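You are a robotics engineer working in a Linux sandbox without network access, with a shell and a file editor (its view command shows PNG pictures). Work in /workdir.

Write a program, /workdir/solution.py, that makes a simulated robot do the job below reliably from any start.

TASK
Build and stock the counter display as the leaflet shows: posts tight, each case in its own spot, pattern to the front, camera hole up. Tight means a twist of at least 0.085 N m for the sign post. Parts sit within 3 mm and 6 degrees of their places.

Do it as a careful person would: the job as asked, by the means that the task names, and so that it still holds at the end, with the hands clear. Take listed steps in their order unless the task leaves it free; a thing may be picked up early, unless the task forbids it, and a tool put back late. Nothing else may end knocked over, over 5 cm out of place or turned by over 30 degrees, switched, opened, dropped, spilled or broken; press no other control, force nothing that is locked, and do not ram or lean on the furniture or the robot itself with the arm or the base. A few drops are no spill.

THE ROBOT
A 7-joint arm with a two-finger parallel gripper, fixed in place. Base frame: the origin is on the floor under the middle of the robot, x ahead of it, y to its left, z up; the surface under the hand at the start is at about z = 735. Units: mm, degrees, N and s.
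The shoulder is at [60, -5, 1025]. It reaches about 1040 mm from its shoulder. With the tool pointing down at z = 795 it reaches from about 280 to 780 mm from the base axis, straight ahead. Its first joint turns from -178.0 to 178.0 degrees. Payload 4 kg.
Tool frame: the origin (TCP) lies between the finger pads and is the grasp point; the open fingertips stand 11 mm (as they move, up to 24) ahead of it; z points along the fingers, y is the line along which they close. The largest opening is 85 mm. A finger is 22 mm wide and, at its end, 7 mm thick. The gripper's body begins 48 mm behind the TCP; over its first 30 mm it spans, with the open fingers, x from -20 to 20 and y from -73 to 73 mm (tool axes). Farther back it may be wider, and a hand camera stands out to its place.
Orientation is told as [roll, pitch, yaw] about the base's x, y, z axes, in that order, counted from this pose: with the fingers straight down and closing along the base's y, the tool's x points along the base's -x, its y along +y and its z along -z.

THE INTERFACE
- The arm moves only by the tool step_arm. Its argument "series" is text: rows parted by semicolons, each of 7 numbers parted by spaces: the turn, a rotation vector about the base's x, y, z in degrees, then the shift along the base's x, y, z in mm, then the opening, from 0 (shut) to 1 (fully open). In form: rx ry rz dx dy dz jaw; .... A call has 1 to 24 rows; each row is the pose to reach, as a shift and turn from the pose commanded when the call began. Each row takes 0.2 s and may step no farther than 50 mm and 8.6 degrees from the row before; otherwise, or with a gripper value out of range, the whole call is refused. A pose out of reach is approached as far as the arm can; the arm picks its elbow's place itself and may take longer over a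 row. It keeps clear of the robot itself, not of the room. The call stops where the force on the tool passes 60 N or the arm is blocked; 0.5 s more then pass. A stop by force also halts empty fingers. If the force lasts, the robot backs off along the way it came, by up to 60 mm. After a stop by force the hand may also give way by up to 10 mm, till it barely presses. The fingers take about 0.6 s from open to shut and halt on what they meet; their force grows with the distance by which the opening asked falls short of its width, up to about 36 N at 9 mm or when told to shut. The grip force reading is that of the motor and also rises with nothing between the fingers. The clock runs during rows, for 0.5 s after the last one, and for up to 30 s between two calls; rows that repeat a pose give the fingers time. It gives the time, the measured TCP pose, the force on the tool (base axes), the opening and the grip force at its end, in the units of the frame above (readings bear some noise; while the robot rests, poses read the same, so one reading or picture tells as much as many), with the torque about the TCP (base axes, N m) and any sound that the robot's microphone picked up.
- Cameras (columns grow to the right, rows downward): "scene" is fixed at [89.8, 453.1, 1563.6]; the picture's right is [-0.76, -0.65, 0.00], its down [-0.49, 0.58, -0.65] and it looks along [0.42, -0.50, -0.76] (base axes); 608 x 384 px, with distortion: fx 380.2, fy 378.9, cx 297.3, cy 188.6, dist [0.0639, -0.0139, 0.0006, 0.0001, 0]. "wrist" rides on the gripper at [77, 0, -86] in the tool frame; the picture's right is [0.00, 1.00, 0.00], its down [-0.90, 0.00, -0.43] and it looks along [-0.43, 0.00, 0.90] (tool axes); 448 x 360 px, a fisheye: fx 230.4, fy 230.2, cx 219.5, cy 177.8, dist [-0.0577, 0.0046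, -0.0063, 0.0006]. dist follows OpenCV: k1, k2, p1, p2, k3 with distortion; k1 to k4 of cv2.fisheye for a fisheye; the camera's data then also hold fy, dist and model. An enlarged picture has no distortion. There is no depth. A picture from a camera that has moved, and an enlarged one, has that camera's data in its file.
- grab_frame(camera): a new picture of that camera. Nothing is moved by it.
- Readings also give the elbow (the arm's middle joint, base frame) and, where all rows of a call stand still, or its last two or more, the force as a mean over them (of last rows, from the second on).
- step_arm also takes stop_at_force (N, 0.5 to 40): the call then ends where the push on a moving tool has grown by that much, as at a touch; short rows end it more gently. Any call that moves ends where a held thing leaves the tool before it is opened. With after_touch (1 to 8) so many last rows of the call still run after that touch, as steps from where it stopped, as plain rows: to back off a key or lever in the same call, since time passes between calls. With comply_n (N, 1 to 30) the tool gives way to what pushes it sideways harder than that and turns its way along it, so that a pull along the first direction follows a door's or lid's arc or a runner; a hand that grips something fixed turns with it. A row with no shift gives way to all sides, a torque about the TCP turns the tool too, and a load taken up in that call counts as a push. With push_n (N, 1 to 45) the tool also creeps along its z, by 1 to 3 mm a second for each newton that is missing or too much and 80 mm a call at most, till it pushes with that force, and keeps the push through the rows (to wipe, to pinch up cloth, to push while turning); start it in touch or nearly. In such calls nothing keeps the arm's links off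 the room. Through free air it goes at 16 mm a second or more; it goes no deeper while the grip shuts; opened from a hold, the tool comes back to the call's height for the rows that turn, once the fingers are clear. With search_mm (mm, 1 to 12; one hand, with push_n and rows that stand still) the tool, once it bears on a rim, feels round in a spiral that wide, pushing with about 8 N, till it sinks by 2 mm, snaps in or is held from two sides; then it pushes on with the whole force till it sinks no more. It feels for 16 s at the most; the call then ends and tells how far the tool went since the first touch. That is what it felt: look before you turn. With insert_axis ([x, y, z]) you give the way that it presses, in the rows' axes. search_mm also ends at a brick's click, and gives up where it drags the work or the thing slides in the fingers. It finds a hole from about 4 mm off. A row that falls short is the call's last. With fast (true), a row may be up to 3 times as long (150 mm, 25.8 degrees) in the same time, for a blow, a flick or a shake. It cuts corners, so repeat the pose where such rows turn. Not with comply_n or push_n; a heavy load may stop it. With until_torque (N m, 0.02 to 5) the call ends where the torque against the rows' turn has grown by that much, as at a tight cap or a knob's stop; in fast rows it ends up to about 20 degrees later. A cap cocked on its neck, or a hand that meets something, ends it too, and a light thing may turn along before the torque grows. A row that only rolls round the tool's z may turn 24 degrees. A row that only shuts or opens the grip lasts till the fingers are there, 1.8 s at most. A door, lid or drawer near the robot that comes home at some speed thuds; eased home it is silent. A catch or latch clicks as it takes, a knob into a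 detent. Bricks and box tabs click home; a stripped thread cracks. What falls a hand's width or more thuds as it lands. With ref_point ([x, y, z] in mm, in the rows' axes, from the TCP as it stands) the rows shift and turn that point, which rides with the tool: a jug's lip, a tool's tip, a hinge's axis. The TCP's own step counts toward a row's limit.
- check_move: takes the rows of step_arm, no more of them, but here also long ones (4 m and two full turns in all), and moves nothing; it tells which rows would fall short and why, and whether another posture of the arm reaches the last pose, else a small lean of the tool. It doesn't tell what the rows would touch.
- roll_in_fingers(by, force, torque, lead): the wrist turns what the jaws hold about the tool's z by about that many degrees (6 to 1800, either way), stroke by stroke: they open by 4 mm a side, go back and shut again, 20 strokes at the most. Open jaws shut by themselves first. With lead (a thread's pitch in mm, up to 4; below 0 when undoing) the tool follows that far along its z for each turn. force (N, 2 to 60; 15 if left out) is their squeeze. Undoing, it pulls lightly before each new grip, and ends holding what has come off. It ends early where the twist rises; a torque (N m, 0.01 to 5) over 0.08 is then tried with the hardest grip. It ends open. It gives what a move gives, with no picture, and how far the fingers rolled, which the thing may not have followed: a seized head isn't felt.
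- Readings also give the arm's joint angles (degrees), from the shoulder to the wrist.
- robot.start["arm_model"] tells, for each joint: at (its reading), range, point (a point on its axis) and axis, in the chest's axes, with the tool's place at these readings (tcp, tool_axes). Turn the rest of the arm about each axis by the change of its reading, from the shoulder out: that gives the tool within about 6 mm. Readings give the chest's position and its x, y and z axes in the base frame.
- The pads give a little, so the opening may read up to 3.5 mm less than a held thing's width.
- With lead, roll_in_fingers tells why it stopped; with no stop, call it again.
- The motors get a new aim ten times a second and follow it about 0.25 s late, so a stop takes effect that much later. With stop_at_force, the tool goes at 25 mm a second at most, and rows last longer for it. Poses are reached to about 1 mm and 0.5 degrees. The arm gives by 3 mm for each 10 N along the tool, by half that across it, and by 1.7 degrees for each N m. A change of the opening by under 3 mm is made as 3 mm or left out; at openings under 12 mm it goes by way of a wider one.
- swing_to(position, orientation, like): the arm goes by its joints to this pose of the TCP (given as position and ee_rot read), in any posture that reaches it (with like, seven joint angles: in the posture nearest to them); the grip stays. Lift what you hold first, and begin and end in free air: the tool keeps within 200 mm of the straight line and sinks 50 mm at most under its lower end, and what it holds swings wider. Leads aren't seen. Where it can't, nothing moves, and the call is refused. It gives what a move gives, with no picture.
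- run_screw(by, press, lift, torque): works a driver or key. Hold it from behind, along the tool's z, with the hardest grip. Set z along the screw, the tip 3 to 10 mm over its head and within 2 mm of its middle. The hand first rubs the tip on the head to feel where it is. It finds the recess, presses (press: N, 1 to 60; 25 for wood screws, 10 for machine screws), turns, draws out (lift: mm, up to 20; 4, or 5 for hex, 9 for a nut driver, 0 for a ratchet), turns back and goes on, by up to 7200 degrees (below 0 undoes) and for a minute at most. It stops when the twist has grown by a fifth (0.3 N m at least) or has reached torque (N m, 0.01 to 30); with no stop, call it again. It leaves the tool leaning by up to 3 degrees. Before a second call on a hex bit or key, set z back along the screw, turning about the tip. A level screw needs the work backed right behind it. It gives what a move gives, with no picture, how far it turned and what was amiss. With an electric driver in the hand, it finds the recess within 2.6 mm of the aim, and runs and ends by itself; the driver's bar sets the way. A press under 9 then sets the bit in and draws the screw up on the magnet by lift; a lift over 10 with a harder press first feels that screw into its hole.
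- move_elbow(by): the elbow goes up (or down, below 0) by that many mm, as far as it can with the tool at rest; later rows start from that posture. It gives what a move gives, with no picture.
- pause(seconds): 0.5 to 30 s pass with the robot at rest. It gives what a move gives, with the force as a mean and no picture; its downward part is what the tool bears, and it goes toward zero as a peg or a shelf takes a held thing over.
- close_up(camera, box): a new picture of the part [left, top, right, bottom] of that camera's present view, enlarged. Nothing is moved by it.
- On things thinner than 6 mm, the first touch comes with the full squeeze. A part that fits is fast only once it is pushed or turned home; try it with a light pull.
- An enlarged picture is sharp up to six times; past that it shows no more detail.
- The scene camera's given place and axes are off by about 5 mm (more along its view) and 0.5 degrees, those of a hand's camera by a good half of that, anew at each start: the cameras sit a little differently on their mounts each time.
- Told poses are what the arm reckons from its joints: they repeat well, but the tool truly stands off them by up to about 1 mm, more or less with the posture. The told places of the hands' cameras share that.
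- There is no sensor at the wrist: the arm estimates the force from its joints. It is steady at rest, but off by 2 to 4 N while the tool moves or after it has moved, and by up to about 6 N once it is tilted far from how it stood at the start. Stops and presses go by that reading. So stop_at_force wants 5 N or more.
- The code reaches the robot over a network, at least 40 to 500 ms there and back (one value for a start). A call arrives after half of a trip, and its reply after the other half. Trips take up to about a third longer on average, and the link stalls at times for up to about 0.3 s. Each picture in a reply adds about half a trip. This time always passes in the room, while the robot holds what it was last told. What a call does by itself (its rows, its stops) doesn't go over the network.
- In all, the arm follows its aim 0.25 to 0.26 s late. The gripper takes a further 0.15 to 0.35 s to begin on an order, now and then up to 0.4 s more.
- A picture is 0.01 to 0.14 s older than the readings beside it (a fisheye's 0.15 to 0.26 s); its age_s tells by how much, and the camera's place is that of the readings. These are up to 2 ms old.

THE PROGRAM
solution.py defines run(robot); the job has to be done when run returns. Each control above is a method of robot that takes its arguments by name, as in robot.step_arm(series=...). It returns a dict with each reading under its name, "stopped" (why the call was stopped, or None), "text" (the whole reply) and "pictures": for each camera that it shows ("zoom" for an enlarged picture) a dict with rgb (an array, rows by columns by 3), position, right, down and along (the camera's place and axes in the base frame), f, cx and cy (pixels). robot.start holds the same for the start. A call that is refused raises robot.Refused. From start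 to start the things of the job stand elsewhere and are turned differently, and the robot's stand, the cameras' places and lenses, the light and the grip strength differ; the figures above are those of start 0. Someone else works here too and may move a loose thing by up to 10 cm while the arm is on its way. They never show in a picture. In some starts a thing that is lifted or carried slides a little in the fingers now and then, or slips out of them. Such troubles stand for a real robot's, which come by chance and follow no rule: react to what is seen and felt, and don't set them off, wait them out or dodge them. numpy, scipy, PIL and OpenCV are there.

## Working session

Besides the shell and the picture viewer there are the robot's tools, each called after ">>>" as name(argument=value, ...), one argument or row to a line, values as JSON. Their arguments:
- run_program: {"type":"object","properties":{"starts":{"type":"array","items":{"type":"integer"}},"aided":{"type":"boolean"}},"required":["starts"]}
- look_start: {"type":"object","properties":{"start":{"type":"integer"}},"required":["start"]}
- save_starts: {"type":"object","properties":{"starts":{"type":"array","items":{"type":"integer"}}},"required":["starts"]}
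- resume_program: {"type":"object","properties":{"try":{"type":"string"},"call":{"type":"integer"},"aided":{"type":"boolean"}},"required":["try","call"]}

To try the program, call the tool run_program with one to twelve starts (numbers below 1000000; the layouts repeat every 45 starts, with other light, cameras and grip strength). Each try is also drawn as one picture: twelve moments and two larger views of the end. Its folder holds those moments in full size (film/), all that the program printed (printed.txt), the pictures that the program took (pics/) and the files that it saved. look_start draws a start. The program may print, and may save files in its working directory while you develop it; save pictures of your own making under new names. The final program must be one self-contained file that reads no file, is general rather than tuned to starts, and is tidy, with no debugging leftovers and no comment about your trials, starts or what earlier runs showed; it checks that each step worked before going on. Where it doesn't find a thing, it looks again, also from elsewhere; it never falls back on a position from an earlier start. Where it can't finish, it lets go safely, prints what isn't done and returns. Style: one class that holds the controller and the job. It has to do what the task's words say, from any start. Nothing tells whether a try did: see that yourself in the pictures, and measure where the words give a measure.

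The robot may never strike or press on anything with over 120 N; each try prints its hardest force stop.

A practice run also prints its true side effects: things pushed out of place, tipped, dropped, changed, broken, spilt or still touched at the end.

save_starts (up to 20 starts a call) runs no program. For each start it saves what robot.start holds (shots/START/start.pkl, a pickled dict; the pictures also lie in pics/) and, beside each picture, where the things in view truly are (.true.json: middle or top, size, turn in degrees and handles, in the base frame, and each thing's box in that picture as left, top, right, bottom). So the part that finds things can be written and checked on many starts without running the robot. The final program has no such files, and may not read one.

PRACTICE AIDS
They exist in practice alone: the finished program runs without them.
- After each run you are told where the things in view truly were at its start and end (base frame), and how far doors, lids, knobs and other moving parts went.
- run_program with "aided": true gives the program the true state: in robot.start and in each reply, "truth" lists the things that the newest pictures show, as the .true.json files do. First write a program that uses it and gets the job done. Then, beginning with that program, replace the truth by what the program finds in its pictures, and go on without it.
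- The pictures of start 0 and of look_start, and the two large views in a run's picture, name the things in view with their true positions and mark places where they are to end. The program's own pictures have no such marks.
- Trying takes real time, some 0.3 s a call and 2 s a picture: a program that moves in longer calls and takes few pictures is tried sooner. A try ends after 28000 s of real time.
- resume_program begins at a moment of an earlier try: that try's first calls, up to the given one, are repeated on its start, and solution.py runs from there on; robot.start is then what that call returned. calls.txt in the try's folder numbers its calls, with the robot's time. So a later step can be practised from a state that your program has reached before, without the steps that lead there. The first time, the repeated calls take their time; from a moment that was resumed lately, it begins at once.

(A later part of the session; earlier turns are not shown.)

```bash
cd /workdir/dev/src; cat a_geom.py b_shapes.py d_job.py
```

```text
"""Builds and stocks the counter display in the order of its leaflet.

The wrist camera is calibrated on the plinth. Every part is found by its colour and outline and is
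measured by laying a model of its edges on close-ups: before it is taken, in the hand just above
its seat, and after it is let go. Grips and routes are chosen against a box model of the bench.
Lengths are in mm and angles in degrees. A part's x runs along its length, its y to its back.
"""
from contextlib import suppress
from functools import partial
from itertools import product
from types import SimpleNamespace

import cv2
import numpy as np
from numpy.linalg import inv, norm
from scipy.optimize import least_squares, linear_sum_assignment
from scipy.sparse.csgraph import dijkstra
from scipy.spatial import ConvexHull
from scipy.spatial.transform import Rotation

DOWN = np.diag([-1.0, 1.0, -1.0, 1.0])
UP = np.array([0.0, 0.0, 1.0])
AXES = np.vstack([np.eye(3), -np.eye(3)])
UPPER_ARM, FOREARM, WRIST = 420.8, 314.3, 309.4
FULL_OPENING, WIDEST = 85.0, 70.0
BENCH, MAT = 735.0, 741.0
BEVEL, GRAZE = 0.2, 0.07


# ---------------------------------------------------------------- poses and boxes

def pose(shift=(0, 0, 0), turn=(0, 0, 0)):
    """The 4 x 4 pose (or a stack of them) of a shift and a rotation vector."""
    shift, turn = np.broadcast_arrays(np.array(shift, float), np.array(turn, float))
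    out = np.tile(np.eye(4), shift.shape[:-1] + (1, 1))
    out[..., :3, :3] = Rotation.from_rotvec(np.radians(turn)).as_matrix()
    out[..., :3, 3] = shift
    return out


def turn_of(frame):
    return Rotation.from_matrix(frame[..., :3, :3]).as_rotvec(degrees=True)


def raised(frame, by):
    return pose((0, 0, by)) @ frame


def levelled(frame, height, top=0.0):
    """The pose stood upright at a height, under the point that lies so far up its z."""
    return pose((*apply(frame, top * UP)[:2], height), np.degrees(np.arctan2(frame[1, 0], frame[0, 0])) * UP)


def apply(frame, points):
    return np.asarray(points, float) @ frame[:3, :3].T + frame[:3, 3]


def unit(vectors):
    return vectors / (norm(vectors, axis=-1, keepdims=True) + 1e-12)


def dot(a, b):
    return (a * b).sum(-1)


def angle(a, b):
    return np.degrees(np.arccos(np.clip(dot(unit(a), unit(b)), -1, 1)))


def coordinates(tool, near):
    """Place, lean about x and y, and yaw of a tool pose; the yaw is counted nearest to near."""
    lean = unit(np.cross(-UP, tool[:3, 2])) * angle(-UP, tool[:3, 2])
    level = pose(turn=-lean) @ tool @ DOWN
    yaw = np.degrees(np.arctan2(level[1, 0], level[0, 0]))
    return np.r_[tool[:3, 3], lean[:2], yaw + 360 * round((near - yaw) / 360)]


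def tool_pose(coords):
    coords = np.array(coords, float)
    return pose(coords[..., :3], coords[..., 3:] * (1, 1, 0)) @ pose(turn=coords[..., 3:] * UP) @ DOWN


def box(low, high):
    """A box as five rows: its three axes, its middle and its half sides."""
    low, high = np.array(low, float), np.array(high, float)
    return np.vstack([np.eye(3), (low + high) / 2, np.abs(high - low) / 2])


def moved(frame, boxes):
    """The boxes as seen from outside a frame, or from outside each of a stack of frames."""
    frame = frame[..., None, :, :]
    rows = boxes[:, :4] @ np.swapaxes(frame[..., :3, :3], -1, -2)
    rows[..., 3, :] += frame[..., :3, 3]
    return np.concatenate([rows, np.broadcast_to(boxes[:, 4:], rows[..., :1, :].shape)], -2)


def lowest(frames, boxes):
    """For each frame, the height of the lowest corner of the boxes that ride on it."""
    riding = moved(frames, boxes)
    return (riding[..., 3, 2] - dot(np.abs(riding[..., :3, 2]), riding[..., 4, :])).min(-1)


def clearance(frames, moving, fixed, enough=25.0):
    """For each frame, the least gap between the boxes that ride on it and the fixed ones."""
    riding = moved(frames, moving)
    spans = [(np.abs(b[..., :3, :]) * b[..., 4, :, None]).sum(-2) for b in (riding, fixed)]
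    apart = np.abs(riding[:, :, None, 3] - fixed[:, 3]) - spans[0][:, :, None] - spans[1]
    frame, i, j = np.nonzero(apart.max(-1) < enough)
    a, b = riding[frame, i], fixed[j]
    crossed = np.cross(a[:, :3, None], b[:, None, :3]).reshape(-1, 9, 3)
    crossed = np.where(norm(crossed, axis=2, keepdims=True) > 1e-3, unit(crossed), UP)
    axes = np.concatenate([a[:, :3], b[:, :3], crossed], 1)
    gaps = np.abs(dot(axes, (a - b)[:, None, 3]))
    for side in (a, b):
        gaps -= dot(np.abs(axes @ np.swapaxes(side[:, :3], 1, 2)), side[:, None, 4])
    least = np.full(len(frames), enough)
    np.minimum.at(least, frame, gaps.max(1))
    return least


def hidden(points, eye, boxes, pad=0.0, behind_only=False):
    """Which points the boxes hide from the eye."""
    origin = dot(boxes[:, :3], (eye - boxes[:, 3])[:, None])
    ray = np.einsum('mij,nj->nmi', boxes[:, :3], points - eye) + 1e-9
    half = np.maximum(boxes[:, 4] + pad, 0.01)
    a, b = (-half - origin) / ray, (half - origin) / ray
    enter, leave = np.minimum(a, b).max(2), np.maximum(a, b).min(2)
    return ((enter < leave) & (enter > 0) & ((leave if behind_only else enter) < 1)).any(1)


# ---------------------------------------------------------------- the hand

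def fingertip(opening):
    """How far the fingertips stand ahead of the TCP."""
    return np.sqrt(57.5 ** 2 - (opening / 2 - 5.7) ** 2) - 33


def link(a, b, width, radius=6.0):
    """The box of a finger link between two joints given as (y, z)."""
    a, b = np.r_[0.0, a], np.r_[0.0, b]
    along = unit(b - a)
    half = width, radius, (norm(b - a) + radius) / 2
    return np.array([(1, 0, 0), np.cross(along, (1, 0, 0)), along, (a + b) / 2, half])


def drum(radius, low, high):
    bar = box((-radius, -0.41 * radius, low), (radius, 0.41 * radius, high))
    return list(moved(pose(turn=np.outer([0, 45, 90, 135], UP)), bar[None])[:, 0])


def hand_boxes(opening):
    """The gripper, its camera and the wrist in the tool frame."""
    pad, tip = opening / 2, fingertip(opening)
    knuckle = (pad + 25.2, tip - 50.5)
    crank = (np.interp(opening, (0, 12, 24, 85), (55, 57.5, 59.5, 62)),
             np.interp(opening, (0, 12, 24, 85), (-63, -66, -70, -87)))
    finger = np.array([box((-11, pad, tip - 37.5), (11, pad + 7, tip)),
                       box((-7.5, pad + 7, tip - 46), (7.5, pad + 13.3, tip - 6.5)),
                       link((pad + 8, tip - 38), knuckle, 13), link(knuckle, crank, 13),
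                       link(crank, (30.6, -93), 17.5), link((13.2, -77.5), (pad + 7.5, tip - 44), 19.5)])
    body = [box((-14, -28, -70), (14, 28, -48)), box((-26, -42, -102), (26, 42, -70)),
            box((-52, -17, -120), (0, 17, -84)), box((0, -15, -130), (55, 15, -98)),
            box((62, -14, -120), (98, 14, -82)), box((0, -47, -180), (77, 47, -142))]
    return np.array([*finger, *moved(pose(turn=(0, 0, 180)), finger), *body,
                     *drum(38, -142, -100), *drum(46, -260, -142), box((-60, -60, -360), (60, 60, -260))])


# ---------------------------------------------------------------- the parts

def oblong(x, y, z, at=(0, 0)):
    return np.array([(-x, -y, z), (x, -y, z), (x, y, z), (-x, y, z)], float) + (*at, 0)


def ring(radius, z, at=(0, 0), sides=24):
    turns = np.arange(sides) * 2 * np.pi / sides
    return np.c_[at[0] + radius * np.cos(turns), at[1] + radius * np.sin(turns), np.full(sides, z)]


def block(x, y, low, high, at=(0, 0)):
    return np.vstack([oblong(x, y, low, at), oblong(x, y, high, at)])


def rod(at, *profile):
    return np.vstack([ring(radius, z, at) for radius, z in profile])


def pin(x, y, foot):
    return rod((x, y), (3, foot), (3, foot + 5), (1.9, foot + 7))


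def socket(x, y):
    """The rim of a hole for a pin in the underside of a part."""
    return ring(3.6, 0, (x, y))[::-1]


def rounded(x, low, high, radius, y, inset=0.0):
    """An upright oblong with round corners."""
    turns = np.radians(np.arange(0, 91, 15))
    arc = (radius - inset) * np.c_[np.cos(turns), np.sin(turns)]
    top = np.vstack([arc + (x - radius, 0), (arc * (-1, 1))[::-1] - (x - radius, 0)])
    rim = np.vstack([top + (0, high - radius), (0, low + radius) - top])
    return np.c_[rim[:, 0], np.full(len(rim), y), rim[:, 1]]


def solid_edges(points):
    hull = ConvexHull(points)
    normals = hull.equations[:, :3]
    return [(*points[np.intersect1d(hull.simplices[i], hull.simplices[j])], normals[i], normals[j])
            for i, near in enumerate(hull.neighbors) for j in near
            if i < j and normals[i] @ normals[j] < 0.9999]


def notch(x, low, high):
    """The cut for the buttons in a side of a case, which is open to the back."""
    return np.array([(x, -2, low), (x, 5.7, low), (x, 5.7, high), (x, -2, high)])[::int(np.sign(x))]


def shape(solids, details=(), openings=(), notches=(), step=2.0, most=200, bulk=None, graze=0.0, **facts):
    """A model: boxes round its convex solids, and points on its edges with both face normals."""
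    edges = [edge for points in (*solids, *details) for edge in solid_edges(points)]
    for loop in (*openings, *notches):
        face = unit(np.cross(loop[1] - loop[0], loop[2] - loop[1]))
        edges += [(a, b, face, face) for a, b in zip(loop, np.roll(loop, 1, 0))]
    samples, lines, owed = [], [], 0.0
    for line, (a, b, one, other) in enumerate(edges):
        count, owed = divmod(owed + min(norm(b - a) / step, most), 1)
        samples += [(a + (b - a) * (k + 0.5) / count, unit(b - a), one, other) for k in range(int(count))]
        lines += [line] * int(count)
    samples, lines = np.array(samples), np.array(lines)
    for x, _, z in (loop.T for loop in notches):
        points = samples[:, 0]
        cut = (np.abs(points[:, :2] - (x[0], 5.7)).max(1) < 0.1) & (z.min() < points[:, 2]) & (points[:, 2] < z.max())
        samples, lines = samples[~cut], lines[~cut]
    solids = solids if bulk is None else [*solids, bulk]
    boxes = np.array([box(points.min(0), points.max(0)) for points in (*solids, *details)])
    every = np.vstack(solids)
    corners = np.array(list(product(*zip(every.min(0), every.max(0)))))
    return SimpleNamespace(edges=samples, lines=lines, boxes=boxes[:len(solids)], pins=boxes[len(solids):],
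                           corners=corners, step=step, graze=graze, **facts)


def resting(model, top):
    """The pose in which a model lies on the origin with one of its axes up and its longer side along x."""
    frame = pose(turn=(np.cross(top, UP) if top[2] == 0 else AXES[0]) * angle(top, UP))
    frame = pose(turn=90 * UP * np.argmax(np.ptp(apply(frame, model.corners), axis=0)[:2])) @ frame
    corners = apply(frame, model.corners)
    return pose(-np.r_[corners.mean(0)[:2], corners[:, 2].min()]) @ frame


def next_tops(model, top):
    """The axes that one grip can turn up so that a model, which has one axis up, is nearer to standing upright."""
    size = np.ptp(model.corners, axis=0)
    axes = [axis for axis in AXES if 0 < np.abs(np.cross(top, axis)) @ size < WIDEST and top[2] < 1]
    return [axis for axis in axes if axis[2] == 1] or [axis for axis in axes if axis[2] == 0]


def turns_left(model, top):
    """How many grips it takes to stand a model upright, which has one axis up."""
    return 0 if top[2] == 1 else 1 if any(axis[2] == 1 for axis in next_tops(model, top)) else 2


def end_for_end(model, frames):
    """The poses, and those in which a model fills the same space turned by half a turn."""
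    middle = pose(model.corners.mean(0))
    return [frame @ flip for frame in frames for flip in middle @ pose(turn=180 * np.eye(4, 3)) @ inv(middle)]


SIDES = (-1, 1)
COLUMNS = (-100.4, 0.0, 100.4)
HOLDER_PINS = [x + 28 * side for x in COLUMNS for side in SIDES]
FRONT_ROW, BACK_ROW, POST_ROW, CARD_ROW = -30.0, 28.0, 71.0, -68.0
RACK_ROWS = range(-125, 126, 50)
RISER_X, POST_X, CARD_X, CORNER = 150.4, 85.0, 75.0, 12.0
RISER_TOP, SHELF_TOP, HOLDER_FLOOR, SHOULDER, SLOT_DEPTH = 60.0, 10.0, 8.0, 235.0, 10.0

SHAPES = {
    'plinth': shape(
        [block(160, 85, -18, 0)],
        [pin(x, FRONT_ROW, 0) for x in HOLDER_PINS]
        + [pin(RISER_X * i, BACK_ROW + 13 * j, 0) for i, j in product(SIDES, SIDES)]
        + [rod((POST_X * i, POST_ROW), (3, 0), (3, 13), (2.3, 14)) for i in SIDES],
        [oblong(30.7, 2, 0, (CARD_X * i, CARD_ROW)) for i in SIDES], step=3.0, face=(160, 85, 0)),
    'slot': shape([block(30.7, 2, -SLOT_DEPTH, 0)], step=1.5),
    'tray': shape([block(100, 100, -16, 0)], step=3.0, face=(100, 100, 0)),
    'rack': shape([block(54, 145, -21, 0)], [], [oblong(43.5, 6.2, 0, (0, y)) for y in RACK_ROWS],
                  step=3.0, face=(54, 145, 0)),
    'post': shape(
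        [rod((0, 0), (6.9, 16), (6.9, SHOULDER)), rod((0, 0), (3, SHOULDER), (3, SHOULDER + 19), (1.2, SHOULDER + 22))],
        [], [ring(8.8, 16)], step=0.8, most=30, face=(7, 7, SHOULDER), bulk=block(9, 9, 0, 16)),
    'riser': shape([block(23, 9, 0, RISER_TOP)], [pin(13 * i, 0, RISER_TOP) for i in SIDES],
                   [socket(13 * i, 0) for i in SIDES], step=1.5, face=(23, 9, RISER_TOP)),
    'shelf': shape(
        [block(160, 22.75, 0, SHELF_TOP)], [pin(x, 0, SHELF_TOP) for x in HOLDER_PINS],
        [rim for i, j in product(SIDES, SIDES)
         for rim in (ring(3.6, SHELF_TOP, (RISER_X * i, 13 * j)), socket(RISER_X * i, 13 * j))],
        face=(160, 23, SHELF_TOP)),
    'holder': shape([block(47.3, 11.9, 0, 26)], [], [oblong(43.8, 6.65, 26), socket(-28, 0), socket(28, 0)],
                    face=(47.3, 12, 26)),
    'sign': shape(
        [block(77.5, 2.5, 0, 50)] + [rod((POST_X * i, 0), (7.5, 0), (7.5, 30)) for i in SIDES], [],
        [ring(4, 30, (POST_X * i, 0)) for i in SIDES], face=(77.5, 2.5, 50)),
    'case': shape(
        [np.vstack([rounded(42.7, 0, 149, CORNER, y, inset)
                    for y, inset in ((5.7, 0), (-1.2, 0), (-3, 0.35), (-4.4, 1.3), (-5.35, 2.8), (-5.7, 4.5))])],
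        [], [ring(3, 149, (-9.4, 0))], [notch(-42.7, 108.5, 127), notch(42.7, 98.5, 125)],
        graze=GRAZE, face=(42.7, 5.7, 149)),
    'card': shape([block(30, 1.5, 0, 46)], step=1.5, face=(30, 1.5, 46)),
}

# Bounds of log(red / green) and log(blue / green) in a picture without a colour cast.
TINTS = {'wood': (0.05, 0.45, -0.73, -0.09), 'purple': (0.08, 1.2, 0.08, 1.2), 'white': (-0.1, 0.1, -0.12, 0.12),
         'orange': (0.44, 1.6, -3.0, -0.17), 'yellow': (-0.1, 0.35, -3.0, -0.66), 'red': (0.52, 2.5, -0.42, 0.15),
         'green': (-3.0, -0.3, -2.0, -0.2), 'teal': (-3.0, -0.3, -0.18, 0.24), 'blue': (-3.0, 0.08, 0.3, 3.0),
         None: (-9.0, 9.0, -9.0, 9.0)}

# ---------------------------------------------------------------- the job

def handling(depth, entry, shallower=(0,), turns=(0, 180), yaws=(0, 180), offsets=(0,), leans=(0,), cants=(0,),
             shorts=(0.4,), pick_cants=(0,), squeeze=12.0, play=9.0, bias=0.0, dip=0.0, wobble=0.4,
             aside=0.0, sag=18.0, sway=2.0):
    """How a kind of part may be held and set down.

    depth, shallower: how far the fingertips reach below its top, and how much less will do.
    entry: how far above its seat it meets its pins or slot.
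    turns: the ways round in which it fits. yaws, offsets, leans: of the hand on the part.
    cants, shorts: how far it may be tipped, and how far above its seat it may be, when it is let go.
    play: how far short of that it may stop and still be safe in its seat.
    bias: how far behind the middle of its slot it enters best. dip: how far the end under the camera leads.
    wobble: how far it may tip or twist between the pads. aside: how far in front of its seat it is first measured.
    sag: the room that is kept under it on its way, in case it slides. sway: how far a slide may take it sideways.
    """
    return SimpleNamespace(**locals())


def both_ways(*values):
    return (0, *values, *(-value for value in values))


HANDLING = {
    'post': handling(36, 14, shallower=(0, -70, -130), turns=range(0, 360, 15), yaws=range(0, 360, 30),
                     leans=(*both_ways(6, 12, 18), -45), sway=0.6),
    'riser': handling(20, 7, yaws=(0, 90, 180, 270), leans=(*both_ways(10, 20), -45)),
    'shelf': handling(8.3, 7, shallower=(0, 3), offsets=both_ways(12, 24, 50, 80), leans=both_ways(6),
                      pick_cants=both_ways(3, 6), play=2.0),
    'holder': handling(20, 7, shallower=(0, 7), offsets=both_ways(12, 24), leans=both_ways(7, 14, 22),
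                       cants=both_ways(4, 8, 10, 12)),
    'sign': handling(22, 22, turns=(0,), leans=both_ways(8, 16), aside=22.0, sag=4.0),
    'case': handling(22, 18, turns=(0,), offsets=(33,), leans=both_ways(7, 14, 21), cants=both_ways(2, 3.5, 5, 6),
                     shorts=(1, 5), play=3.5, bias=-0.4, dip=4.5, wobble=2.0, aside=28.0, sag=24.0),
    'card': handling(16, SLOT_DEPTH, turns=(0,), yaws=(90, 270), offsets=(0, 6.5),
                     leans=both_ways(8, 10, 13, 17, 22, 28, 36, 44), cants=both_ways(3, 6), shorts=(1.5,), squeeze=2.0, sag=8.0),
}


def leaflet():
    """The leaflet's steps: kind, colour, seat on the plinth, and the earlier steps whose parts carry it."""
    steps = []

    def entry(kind, colour, place, on=(), yaw=0):
        return SimpleNamespace(kind=kind, colour=colour, seat=pose(place, yaw * UP), on=list(on),
                               part=None, done=kind == 'slot', tries=TRIES, turned=0.0)

    def add(*facts, **more):
        steps.append(entry(*facts, **more))
        return steps[-1]

    deck = RISER_TOP + SHELF_TOP
    posts = [add('post', None, (POST_X * side, POST_ROW, 0)) for side in SIDES]
    risers = [add('riser', 'white', (RISER_X * side, BACK_ROW, 0), yaw=90) for side in SIDES]
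    shelf = add('shelf', 'wood', (0, BACK_ROW, RISER_TOP), risers)
    back = [add('holder', 'purple', (x, BACK_ROW, deck), [shelf]) for x in COLUMNS]
    front = [add('holder', 'purple', (x, FRONT_ROW, 0)) for x in COLUMNS]
    add('sign', 'purple', (0, POST_ROW, SHOULDER), posts)
    for holder, colour in zip(back + front, CASE_COLOURS):
        add('case', colour, holder.seat[:3, 3] + HOLDER_FLOOR * UP, [holder])
    for side, colour in zip(SIDES, ('yellow', 'red')):
        slot = entry('slot', None, (CARD_X * side, CARD_ROW, 0))
        add('card', colour, slot.seat[:3, 3] - SLOT_DEPTH * UP, [slot])
    return steps


CASE_COLOURS = ('teal', 'orange', 'yellow', 'white', 'blue', 'green')
# What the tray holds, on its own pins and in its own slots.
TRAY = [('post', None, pose((-80, 60, 0))), ('post', None, pose((-20, 60, 0))),
        ('sign', 'purple', pose((60, 0, 0), -90 * UP)),
        ('card', 'yellow', pose((-55, -75, -SLOT_DEPTH))), ('card', 'red', pose((-55, -25, -SLOT_DEPTH)))]
# The cases lean a little to the front in their rack.
RACK = [('case', None, pose((0, y, -15), (2, 0, 0))) for y in RACK_ROWS]
LOOSE = {'shelf': ('wood', 1), 'riser': ('white', 2), 'holder': ('purple', 6)}
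# How far a part may be off from where it is expected: shifts and turns in its own frame.
SPREADS = {'post': (1, 1, 0.7, 0.7, 0.7, 0.01), 'sign': (1.5, 1.5, 1, 1.5, 0.2, 1), 'card': (1.5, 1.5, 1, 4, 0.2, 1),
           'case': (1.5, 1.5, 0.8, 2, 0.1, 1), 'riser': (2, 2, 2, 2, 2, 2), 'shelf': (2, 2, 1.5, 0.3, 0.5, 1),
           'holder': (2.5, 2.5, 3, 2.5, 2.5, 2)}
STAND_SPREAD, SEATED = (1.5, 1.5, 0.5, 0.03, 0.03, 0.5), (1, 1, 0.4, 0.05, 0.05, 0.7)
# For a fallen part: how widely a round searches, what share of edges fits by chance, and how many poses it keeps.
FALLEN_ROUNDS = ((1.0, 0.5, 8), (0.7, 0.55, 3), (0.3, 0.65, 1))
PATCHES = [*product((300, 0, -300), [-120], [0]), *product((-300, 0, 300), [160], [0])]
TRIES = 7
LET_GO, DRAG_OPENING = 7.0, 40.0
PITCH, TIGHT = 1.25, 0.125
NUDGES = [(0, 0), (0, 0), (0, 0.8), (0, -0.8), (1.2, 0), (-1.2, 0), (0, 1.6), (0, -1.6), (2.5, 0), (-2.5, 0)]
PARKING = range(-240, 241, 60), (-140, -180)
# How far a held part may have slid down and swung, the likeliest first.
SLIDES = sorted(product(range(-7, 29, 7), both_ways(3, 6, 10, 14, 18, 22, 26, 30)),
                key=lambda slide: abs(slide[0] - 1) + 2 * abs(slide[1]))
HARD = 150.0
STEADY = 100.0
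SURVEY_LEVEL = 1100.0
LOOK_LEANS = [(0, 0)] + [lean for by in (15, -15, 30, -30) for lean in ((by, 0), (0, by))]
GOOD_FIT, FAIR_FIT, SURE_FIT, CLEAR_FIT = 0.6, 0.68, 0.76, 0.82
```

```bash
cd /workdir/dev/src; cat e_class.py
```

```text
class DisplayBuilder:
    """The controller and the job. A step that goes wrong raises RuntimeError and is tried again."""

    def __init__(self, robot):
        self.robot = robot
        self.reading = robot.start
        self.opening = FULL_OPENING
        self.steps = leaflet()
        self.parts = []
        self.plinth = self.tray = self.rack = self.held = None
        self.deck = MAT + 18
        self.grip = self.spare_place = np.eye(4)
        self.width = 0.0
        self.misses = []
        self.upset = self.reviewed = self.parking = False
        self.keep_out = [box((-1500, -1500, 0), (1500, 1500, MAT))]
        points = np.array(robot.start['arm_model']['point'])
        self.shoulder = robot.start['chest position'] + np.r_[points[0, :2], points[1, 2]] @ robot.start['chest axes']
        self.keep_out.append(box(self.shoulder - (50, 50, 400), self.shoulder + 50))
        self.mount_error, self.cast = np.eye(4), np.ones(3, np.float32)
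        self.lens = self.as_view(robot.start['pictures']['wrist'])
        self.mount = inv(self.tool) @ self.lens.camera

    # ------------------------------------------------------------ the arm

    @property
    def tool(self):
        turn = Rotation.from_euler('xyz', self.reading['ee_rot'], degrees=True).as_rotvec(degrees=True)
        return pose(self.reading['position'], turn) @ DOWN

    def bearing(self, points):
        offset = points - self.shoulder
        return np.degrees(np.arctan2(offset[..., 1], offset[..., 0]))

    def outward(self, tool, distances):
        return pose(np.outer(distances, unit((tool[:3, 3] - self.shoulder) * (1, 1, 0)))) @ tool

    def posture(self, tools):
        """Joint angles with the elbow up, and the strain: 0 for an easy pose, over 1 for one out of reach."""
        pointing = tools[..., :3, 2]
        wrist = tools[..., :3, 3] - WRIST * pointing
        line, reach = unit(wrist - self.shoulder), norm(wrist - self.shoulder, axis=-1, keepdims=True)
        out = np.clip((UPPER_ARM ** 2 - FOREARM ** 2 + reach ** 2) / (2 * reach), -UPPER_ARM, UPPER_ARM)
        upper = out * line + np.sqrt(UPPER_ARM ** 2 - out ** 2) * unit(UP - line * line[..., 2:])
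        fore = wrist - self.shoulder - upper
        bend = angle(fore, pointing)
        roll = np.degrees(np.arctan2(dot(fore, tools[..., :3, 1]), dot(fore, tools[..., :3, 0])))
        pitch = angle(upper, UP) * np.sign(dot(upper[..., :2], line[..., :2]))
        joints = np.stack([self.bearing(wrist), pitch, 0 * bend, angle(upper, fore), 0 * bend, bend, roll], -1)
        reach = reach[..., 0]
        twist = angle(np.cross(fore, pointing), np.cross(upper, fore)) * (bend > 12)
        strain = np.max([(262 - reach) / 17, (reach - 700) / 28, (bend - 104) / 10, (np.abs(roll) - 155) / 18,
                         (twist - 70) / 115, (20 - bend) / 26], 0)
        return joints, np.maximum(strain, 0)

    def unwound(self, tool, roll=None):
        """A tool pose's coordinates, with the yaw counted as the last joint has to turn for it."""
        joints = self.posture(tool)[0]
        return coordinates(tool, joints[0] + 180 + (joints[6] if roll is None else roll))

    def here(self):
        return self.unwound(self.tool, self.reading['joint angles'][6])

    def command(self, name, **arguments):
        try:
            self.reading = getattr(self.robot, name)(**arguments)
        except self.robot.Refused as refusal:
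            raise RuntimeError(f'{name} was refused: {refusal}') from None
        if self.held is not None:
            self.check_grip()
        return self.reading['stopped']

    def check_grip(self):
        """Tells by the opening if the held part has slipped out.

        A post that has slid down to its thin end is to be stood on the plinth and taken anew.
        """
        width = self.reading['grip_width']
        if width < self.opening + 0.8 or 'left the tool' in (self.reading['stopped'] or ''):
            self.held.pose, self.held.lost = self.tool @ self.grip, True
            self.held = None
            raise RuntimeError('the part slipped out')
        if self.held.kind == 'post' and width < self.width - 5:
            tip = apply(inv(self.grip), fingertip(width) * UP)
            self.grip, self.width = self.grip @ pose((tip[2] - SHOULDER - 10) * UP), width
            self.spare_place, self.parking = levelled(self.tool @ self.grip, self.deck), True
            self.spare_place[:2, 3] = self.plinth.pose[:2, 3]
            raise RuntimeError('the part slid down')

    def send(self, shifts, turns, **options):
        rows = [(*turn, *shift, self.opening / FULL_OPENING) for shift, turn in zip(shifts, turns)]
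        return self.command('step_arm', series=';'.join(' '.join(f'{v:.3f}' for v in row) for row in rows), **options)

    def falls_short(self, coords):
        return norm(coordinates(self.tool, coords[5]) - coords) > 10

    def follow(self, start, goal, pace, **options):
        """Goes straight from one set of coordinates to another, at about pace mm a row. Tells what stopped it."""
        rows = max(norm((goal - start)[:3]) / pace, norm((goal - start)[3:]) / min(5.0, 0.4 * pace))
        legs = int(rows / 21) + 1
        share = np.linspace(0, 1, int(rows / legs) + 2)
        if not options:
            share = share ** 2 * (3 - 2 * share)
        for leg in range(legs):
            coords = start + np.outer((leg + np.r_[share, 1, 1]) / legs, goal - start)
            tools = tool_pose(coords)
            stop = self.send(tools[1:, :3, 3] - tools[0, :3, 3], turn_of(tools[1:] @ inv(tools[0])), **options)
            if stop or self.falls_short(coords[-1]):
                return stop
        return None

    def slide(self, goal, pace=8.0, **options):
        """A short straight move. Tells what stopped it."""
        start = self.here()
        return self.follow(start, coordinates(goal, start[5]), pace, **options)

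    def move(self, goal, pace=8.0):
        """A short straight move that nothing should stop."""
        stop = self.slide(goal, pace)
        if stop:
            raise RuntimeError(f'a move was stopped: {stop}')

    def rise_to(self, level):
        if self.tool[2, 3] < level - 10:
            self.move(raised(self.tool, level - self.tool[2, 3]), 25.0)

    def trim(self, goal):
        """Comes down to a pose, always by the same run-up, until the lag of the joints is allowed for."""
        point = (0, 0, 0) if self.held is None else self.grip[:3, 3]
        aside = unit(np.cross(UP, goal[:3, 3] - self.shoulder))
        run_up = np.outer((1.5, 1.5, 0, 0, 0, 0, 0, 0), aside) + np.outer((8, 8, 7, 5, 3, 1.5, 0, 0), UP)
        self.move(raised(goal, 8))
        for repeat in range(9):
            yaw = turn_of(goal @ inv(self.tool))[2]
            askew = self.held is not None and abs(yaw) > 0.08 + 0.03 * repeat
            turns = np.outer(yaw + np.array((1, 1, 0.5, 0, 0, 0, 0, 0)), UP) * askew
            miss = apply(goal, point) - self.tool[:3, 3] - (pose(turn=turns[-1]) @ self.tool)[:3, :3] @ point
            if repeat and not askew and norm(miss[:2]) < 0.3 + 0.025 * repeat:
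                break
            stop = self.send(miss + run_up, turns, stop_at_force=10)
            if stop or (repeat > 2 and norm(miss) > 6):
                raise RuntimeError(f'a move was stopped: {stop or "the arm falls short"}')

    def sink(self, goal, pace, force):
        """Goes down to a pose, or until a touch, with no turn. Tells how far above it the tool stays."""
        point = (0, 0, 0) if self.held is None else self.grip[:3, 3]
        way = apply(goal, point) - apply(self.tool, point)
        shares = np.r_[np.linspace(0, 1, min(int(norm(way) / pace), 21) + 2)[1:], 1]
        self.send(np.outer(shares, way), np.zeros((len(shares), 3)), stop_at_force=force)
        return (self.tool - goal)[2, 3]

    def set_jaws(self, opening):
        self.opening = float(np.clip(opening, 0, FULL_OPENING))
        self.send(np.zeros((2, 3)), np.zeros((2, 3)))

    # ------------------------------------------------------------ routes

    def obstacles(self, *but, pins=False):
        """The boxes of the bench and of all that stands on it but some parts. The bench comes first."""
        parts = [part for part in self.parts if not any(part is other for other in but)]
        boxes = [moved(part.pose, part.shape.boxes) for part in parts]
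        return np.concatenate([self.keep_out, *boxes, *(moved(part.pose, part.shape.pins) for part in parts if pins)])

    def load(self):
        """The boxes that ride on the tool: the hand, and what it holds, also as that would hang after a slide."""
        hand = hand_boxes(self.reading['grip_width'])
        if self.held is None:
            return hand
        sagged = self.grip @ pose(-HANDLING[self.held.kind].sag * (self.tool @ self.grip)[2, :3])
        return np.concatenate([hand, *moved(np.array([self.grip, sagged]), self.held.shape.boxes)])

    def waypoints(self, start, goal):
        """The two ends, points over them and nearer to the arm, and points before the display."""
        points = [start, goal]
        places = [] if self.plinth is None else apply(self.plinth.pose, list(product((-260, 0, 260), (-130, -200), [0])))
        places = [np.r_[place[:2], max(start[2], goal[2]) + rise] for place in places for rise in (0, 60, 160)]
        for end, rise, pull in product((start, goal), (0, 25, 50, 90, 140, 200, 270, 350), (0, 80)):
            places.append(end[:3] + rise * UP + pull * unit((self.shoulder - end[:3]) * (1, 1, 0)))
        points += [np.r_[place, (start + share * (goal - start))[3:]] for place in places for share in (0, 0.5, 1)]
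        points = np.array(points)
        return points[np.sort(np.unique(points.round(1), axis=0, return_index=True)[1])]

    def best_route(self, start, goal):
        """The corners of the cheapest free way, or None. A leg is checked only once a way wants to use it."""
        load, obstacles = self.load(), self.obstacles(self.held)
        ends = tool_pose([start, goal])
        end_gaps = clearance(ends, load, obstacles)
        least_gap = min(4.0, end_gaps.min() - 0.5)
        most_strain = max(1.0, self.posture(ends)[1].max() + 0.05)

        def tolls(coords):
            tools = tool_pose(coords)
            gaps, strain = clearance(tools, load, obstacles), self.posture(tools)[1]
            allowed = (gaps >= least_gap) & (strain <= most_strain)
            return np.where(allowed, 0.15 * (25 - gaps) ** 2 + 300 * np.maximum(-gaps, 0) + 15 * strain ** 2, np.inf)

        points = self.waypoints(start, goal)
        points = points[np.isfinite(tolls(points))]
        lengths = norm((points[:, None] - points) * (1, 1, 1, 3, 3, 1), axis=2)
        costs = 25 + lengths * (1.1 + np.add.outer(*[tolls(points)] * 2) / 40)
        checked, best, best_cost = set(), None, np.inf
        for turn in range(1500 if end_gaps[1] > -3 else 0):
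            totals, before = dijkstra(costs, indices=1, return_predecessors=True)
            if totals[0] >= best_cost or (best is not None and turn > 80):
                break
            way = [0]
            while way[-1] != 1:
                way.append(before[way[-1]])
            for a, b in {tuple(sorted(leg)) for leg in zip(way, way[1:])} - checked:
                toll = tolls(np.linspace(points[a], points[b], int(lengths[a, b] / 10) + 2)).sum()
                costs[a, b] = costs[b, a] = 25 + lengths[a, b] + toll
                checked.add((a, b))
            if costs[way[:-1], way[1:]].sum() < best_cost - 1e-6:
                best, best_cost = points[way], costs[way[:-1], way[1:]].sum() - 1e-6
        return best

    def drive(self, way):
        """Follows the corners of a route. Tells whether the arm could reach them all."""
        for start, corner in zip(way, way[1:]):
            stop = self.follow(coordinates(self.tool, start[5]), corner, 30.0 if self.held is None else 18.0)
            if stop:
                raise RuntimeError(f'the way was stopped: {stop}')
            if self.falls_short(corner):
                return False
            if abs(self.reading['joint angles'][2]) > 30 and abs(self.reading['joint angles'][6]) < 140:
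                self.command('move_elbow', by=150)
        return True

    def travel(self, goal):
        """Goes to a pose by a route that keeps the hand and what it holds clear of the bench.

        Where the elbow comes up against the robot's body, the hand goes outward a little so that it can rise.
        """
        for _ in range(3):
            if self.held is None:
                self.raise_elbow()
            start, end = self.here(), self.unwound(goal)
            way = [] if norm(end - start) < 0.3 else self.best_route(start, end)
            if way is None:
                raise RuntimeError('there is no free route')
            if self.drive(way):
                return
            away = self.outward(self.tool, [25])
            if clearance(away, self.load(), self.obstacles(self.held))[0] > 4:
                self.move(away[0])
            self.command('move_elbow', by=150)
        raise RuntimeError('the arm falls short')

    def raise_elbow(self, anyway=False):
        """If the arm has strayed from the posture that the planning assumes, takes it up well above the bench."""
        level = SURVEY_LEVEL + self.tool[2, 3] - lowest(self.tool, self.load()[[0, -1]])
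        bearing = float(np.clip(self.bearing(self.tool[:3, 3]), -60, 60))
        for aside, reach, roll in product((0, 20, -20), (400, 450), (0, 60, -60, 120, -120)):
            joints = self.reading['joint angles']
            if not anyway and abs(joints[2]) < 75 and abs(joints[4]) < 130:
                return
            self.rise_to(level)
            place = apply(pose(self.shoulder, (bearing + aside) * UP), (reach, 0, level - self.shoulder[2]))
            yaw = (bearing + aside + roll) % 360 - 180
            with suppress(RuntimeError):
                self.command('swing_to', position=place.tolist(), orientation=[0.0, 0.0, yaw],
                             like=self.posture(tool_pose((*place, 0, 0, yaw)))[0].tolist())
                anyway = False

    # ------------------------------------------------------------ looking

    def as_view(self, picture):
        left, _, right = np.linalg.svd(np.c_[picture['right'], picture['down'], picture['along']])
        told = pose(picture['position'])
        told[:3, :3] = left @ right
        return SimpleNamespace(
            tool=self.tool, told=told, camera=told @ self.mount_error, centre=np.array([picture['cx'], picture['cy']]),
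            focal=np.array([picture['f'], picture.get('fy', picture['f'])]),
            dist=np.array(picture['dist']) if picture.get('model') == 'fisheye' else None,
            image=cv2.GaussianBlur(np.asarray(picture['rgb'], np.float32) / self.cast, (0, 0), 0.7), maps={},
            hand=moved(self.tool, hand_boxes(self.reading['grip_width'])))

    def wide_view(self):
        return self.as_view(self.robot.grab_frame(camera='wrist')['pictures']['wrist'])

    def close_view(self, points, margin=10):
        """A close-up that takes in the points."""
        self.lens.camera = self.tool @ self.mount @ self.mount_error
        pixels = project(self.lens, points)
        size = np.array(self.lens.image.shape[1::-1])
        half = np.clip(np.ptp(np.clip(pixels, 0, size), axis=0).max() / 2 + margin, 38, 125)
        middle = np.clip((pixels.min(0) + pixels.max(0)) / 2, half + 1, size - half - 1)
        frame = np.r_[middle - half, middle + half].astype(int).tolist()
        return self.as_view(self.robot.close_up(camera='wrist', box=frame)['pictures']['zoom'])

    def vantage(self, point, distance, used=(), level=0.0, subject=None):
        """A free pose nearby from which the camera looks down on a point, away from the used poses."""
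        eye_in_tool, obstacles = self.mount[:3, 3], self.obstacles(self.held)
        options = []
        for yaw, lean, stretch in product(range(0, 360, 30), LOOK_LEANS, (1, 1.2, 1.5, 1.9)):
            tool = tool_pose((0, 0, 0, *lean, yaw))
            sight = pose(turn=(0, -10, 0))[:3, 2] * distance * stretch
            tool[:3, 3] = point - tool[:3, :3] @ (eye_in_tool + sight)
            options.append((tool, 0.6 * norm(lean) + 40 * (stretch - 1)))
        tools, costs = map(np.array, zip(*options))
        joints, strain = self.posture(tools)
        eyes = (tools @ self.mount)[:, :3, 3]
        costs += 0.08 * np.abs(joints[:, 6] - self.reading['joint angles'][6]) + 0.3 * angle(eyes - point, UP)
        costs += 30 * strain ** 2 + 1e3 * (strain > 0.8) + 1e3 * (tools[:, 2, 3] < level)
        costs += 1e3 * (clearance(tools, self.load(), obstacles) < 20)
        costs += 60 * hidden(eyes, point + 5 * UP, self.obstacles(self.held, subject), 4.0)
        for other in used:
            costs += np.maximum(30 - angle(eyes - point, (other @ self.mount)[:3, 3] - point), 0) * 3
        if costs.min() >= 1e3:
            raise RuntimeError('there is no place to look from')
        return tools[costs.argmin()]

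    def outline(self, view, members, change):
        """Points, tangents, weights and line numbers of the members' edges that the view shows."""
        eye, found, strangers = view.camera[:3, 3], [], self.obstacles(*members)[1:]
        for number, part in enumerate(members):
            frame, edges = change @ part.pose, part.shape.edges
            sight = unit(apply(inv(frame), eye) - edges[:, 0])
            one, other, fold = dot(sight, edges[:, 2]), dot(sight, edges[:, 3]), dot(edges[:, 2], edges[:, 3])
            rim = (one > part.shape.graze) ^ (other > part.shape.graze)
            facing = np.where((fold < 0.8) | (fold > 0.99999), np.maximum(one, other) > GRAZE, rim)
            edges, lines = edges[facing], part.shape.lines[facing] * len(members) + number
            points = apply(frame, edges[:, 0])
            shown = inside(view, project(view, points), 5) & ~hidden(points, eye, view.hand, 1.0)
            shown &= ~hidden(points, eye, moved(frame, part.shape.boxes), -0.2, True)
            others = [moved(change @ other.pose, other.shape.boxes) for other in members if other is not part]
            shown &= ~hidden(points, eye, np.concatenate([strangers, *others]), -0.7)
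            found.append(np.c_[points, edges[:, 1] @ frame[:3, :3].T, 0 * lines + part.shape.step / 15, lines][shown])
        found = np.vstack(found)
        stride = len(found) // 700 + 1
        return found[::stride, :3], found[::stride, 3:6], found[::stride, 6] * stride, found[::stride, 7]

    def fit(self, views, members, spread, about=None, search=True):
        """The move that lays the members' edges on the views, and the share of the edges that it found.

        The edges of a held part count by what they tell of a slide between the pads. Edges that seldom have the
        part's colour beside them are those of something else.
        """
        frame = members[0].pose if about is None else about
        spread, total = np.array(spread, float), np.zeros(6)
        colour = members[0].colour if len(members) == 1 and members[0].colour != 'wood' else None
        back = inv(frame)
        outlines = [(view, *self.outline(view, members, np.eye(4))[:2]) for view in views if search]
        scores = [edge_score(*outline, frame, spread, colour) for outline in outlines if len(outline[1]) > 12]
        if scores:
            total = wide_step(scores) * spread
        change = frame @ pose(total[:3], total[3:]) @ back
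        outlines = [(view, inv(change), *self.outline(view, members, change)) for view in views]
        outlines = [outline for outline in outlines if len(outline[2]) > 12]
        if not outlines:
            return np.eye(4), 0.0
        lines = np.concatenate([outline[5] * len(outlines) + k for k, outline in enumerate(outlines)])
        lines = np.unique(lines, return_inverse=True)[1]
        for gate in (1.6, 1.0, 0.7, 0.5, 0.5):
            matches = []
            for view, undo, points, tangents, weights, _ in outlines:
                points, tangents = apply(change @ undo, points), tangents @ (change @ undo)[:3, :3].T
                offsets, directions, trust, gates = nearest_edges(view, points, tangents, gate, colour)
                matches.append((leverage(change @ frame, points, directions), offsets, trust * weights, gates))
            rows, offsets, trust, gates = map(np.concatenate, zip(*matches))
            total += robust_step(rows, offsets, trust, gates, lines, total, spread)
            change = frame @ pose(total[:3], total[3:]) @ back
        weights = np.concatenate([outline[4] for outline in outlines])
        counts = rarity(rows[:, ::2], weights) if members[0] is self.held else importance(rows, weights)
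        coloured = np.concatenate([sample(favour(view, colour), project(view, apply(change @ undo, points))[None])[0]
                                   for view, undo, points, *_ in outlines]) > 0.6
        found = (trust > 0) & (np.abs(offsets) < 0.8 * gates)
        return change, float(counts @ found * min(1.0, 0.2 + 2 * np.average(coloured, weights=weights)))

    def family(self, part):
        """The part and all that it carries."""
        return [part] + [member for other in self.parts if other.carrier is part for member in self.family(other)]

    def shift(self, part, change):
        for member in self.family(part):
            member.pose = change @ member.pose

    def measure(self, part, views, *spreads, least=GOOD_FIT, search=True):
        """Brings a part's pose up to date if the views show it, searching ever wider while the fit is poor."""
        change, share = np.eye(4), -1.0
        for spread in spreads:
            if share < CLEAR_FIT:
                wider = self.fit(views, [part], spread, search=search)
                change, share = wider if wider[1] > share + 0.06 else (change, share)
        if share >= least:
            self.shift(part, change)
        return share >= least
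```

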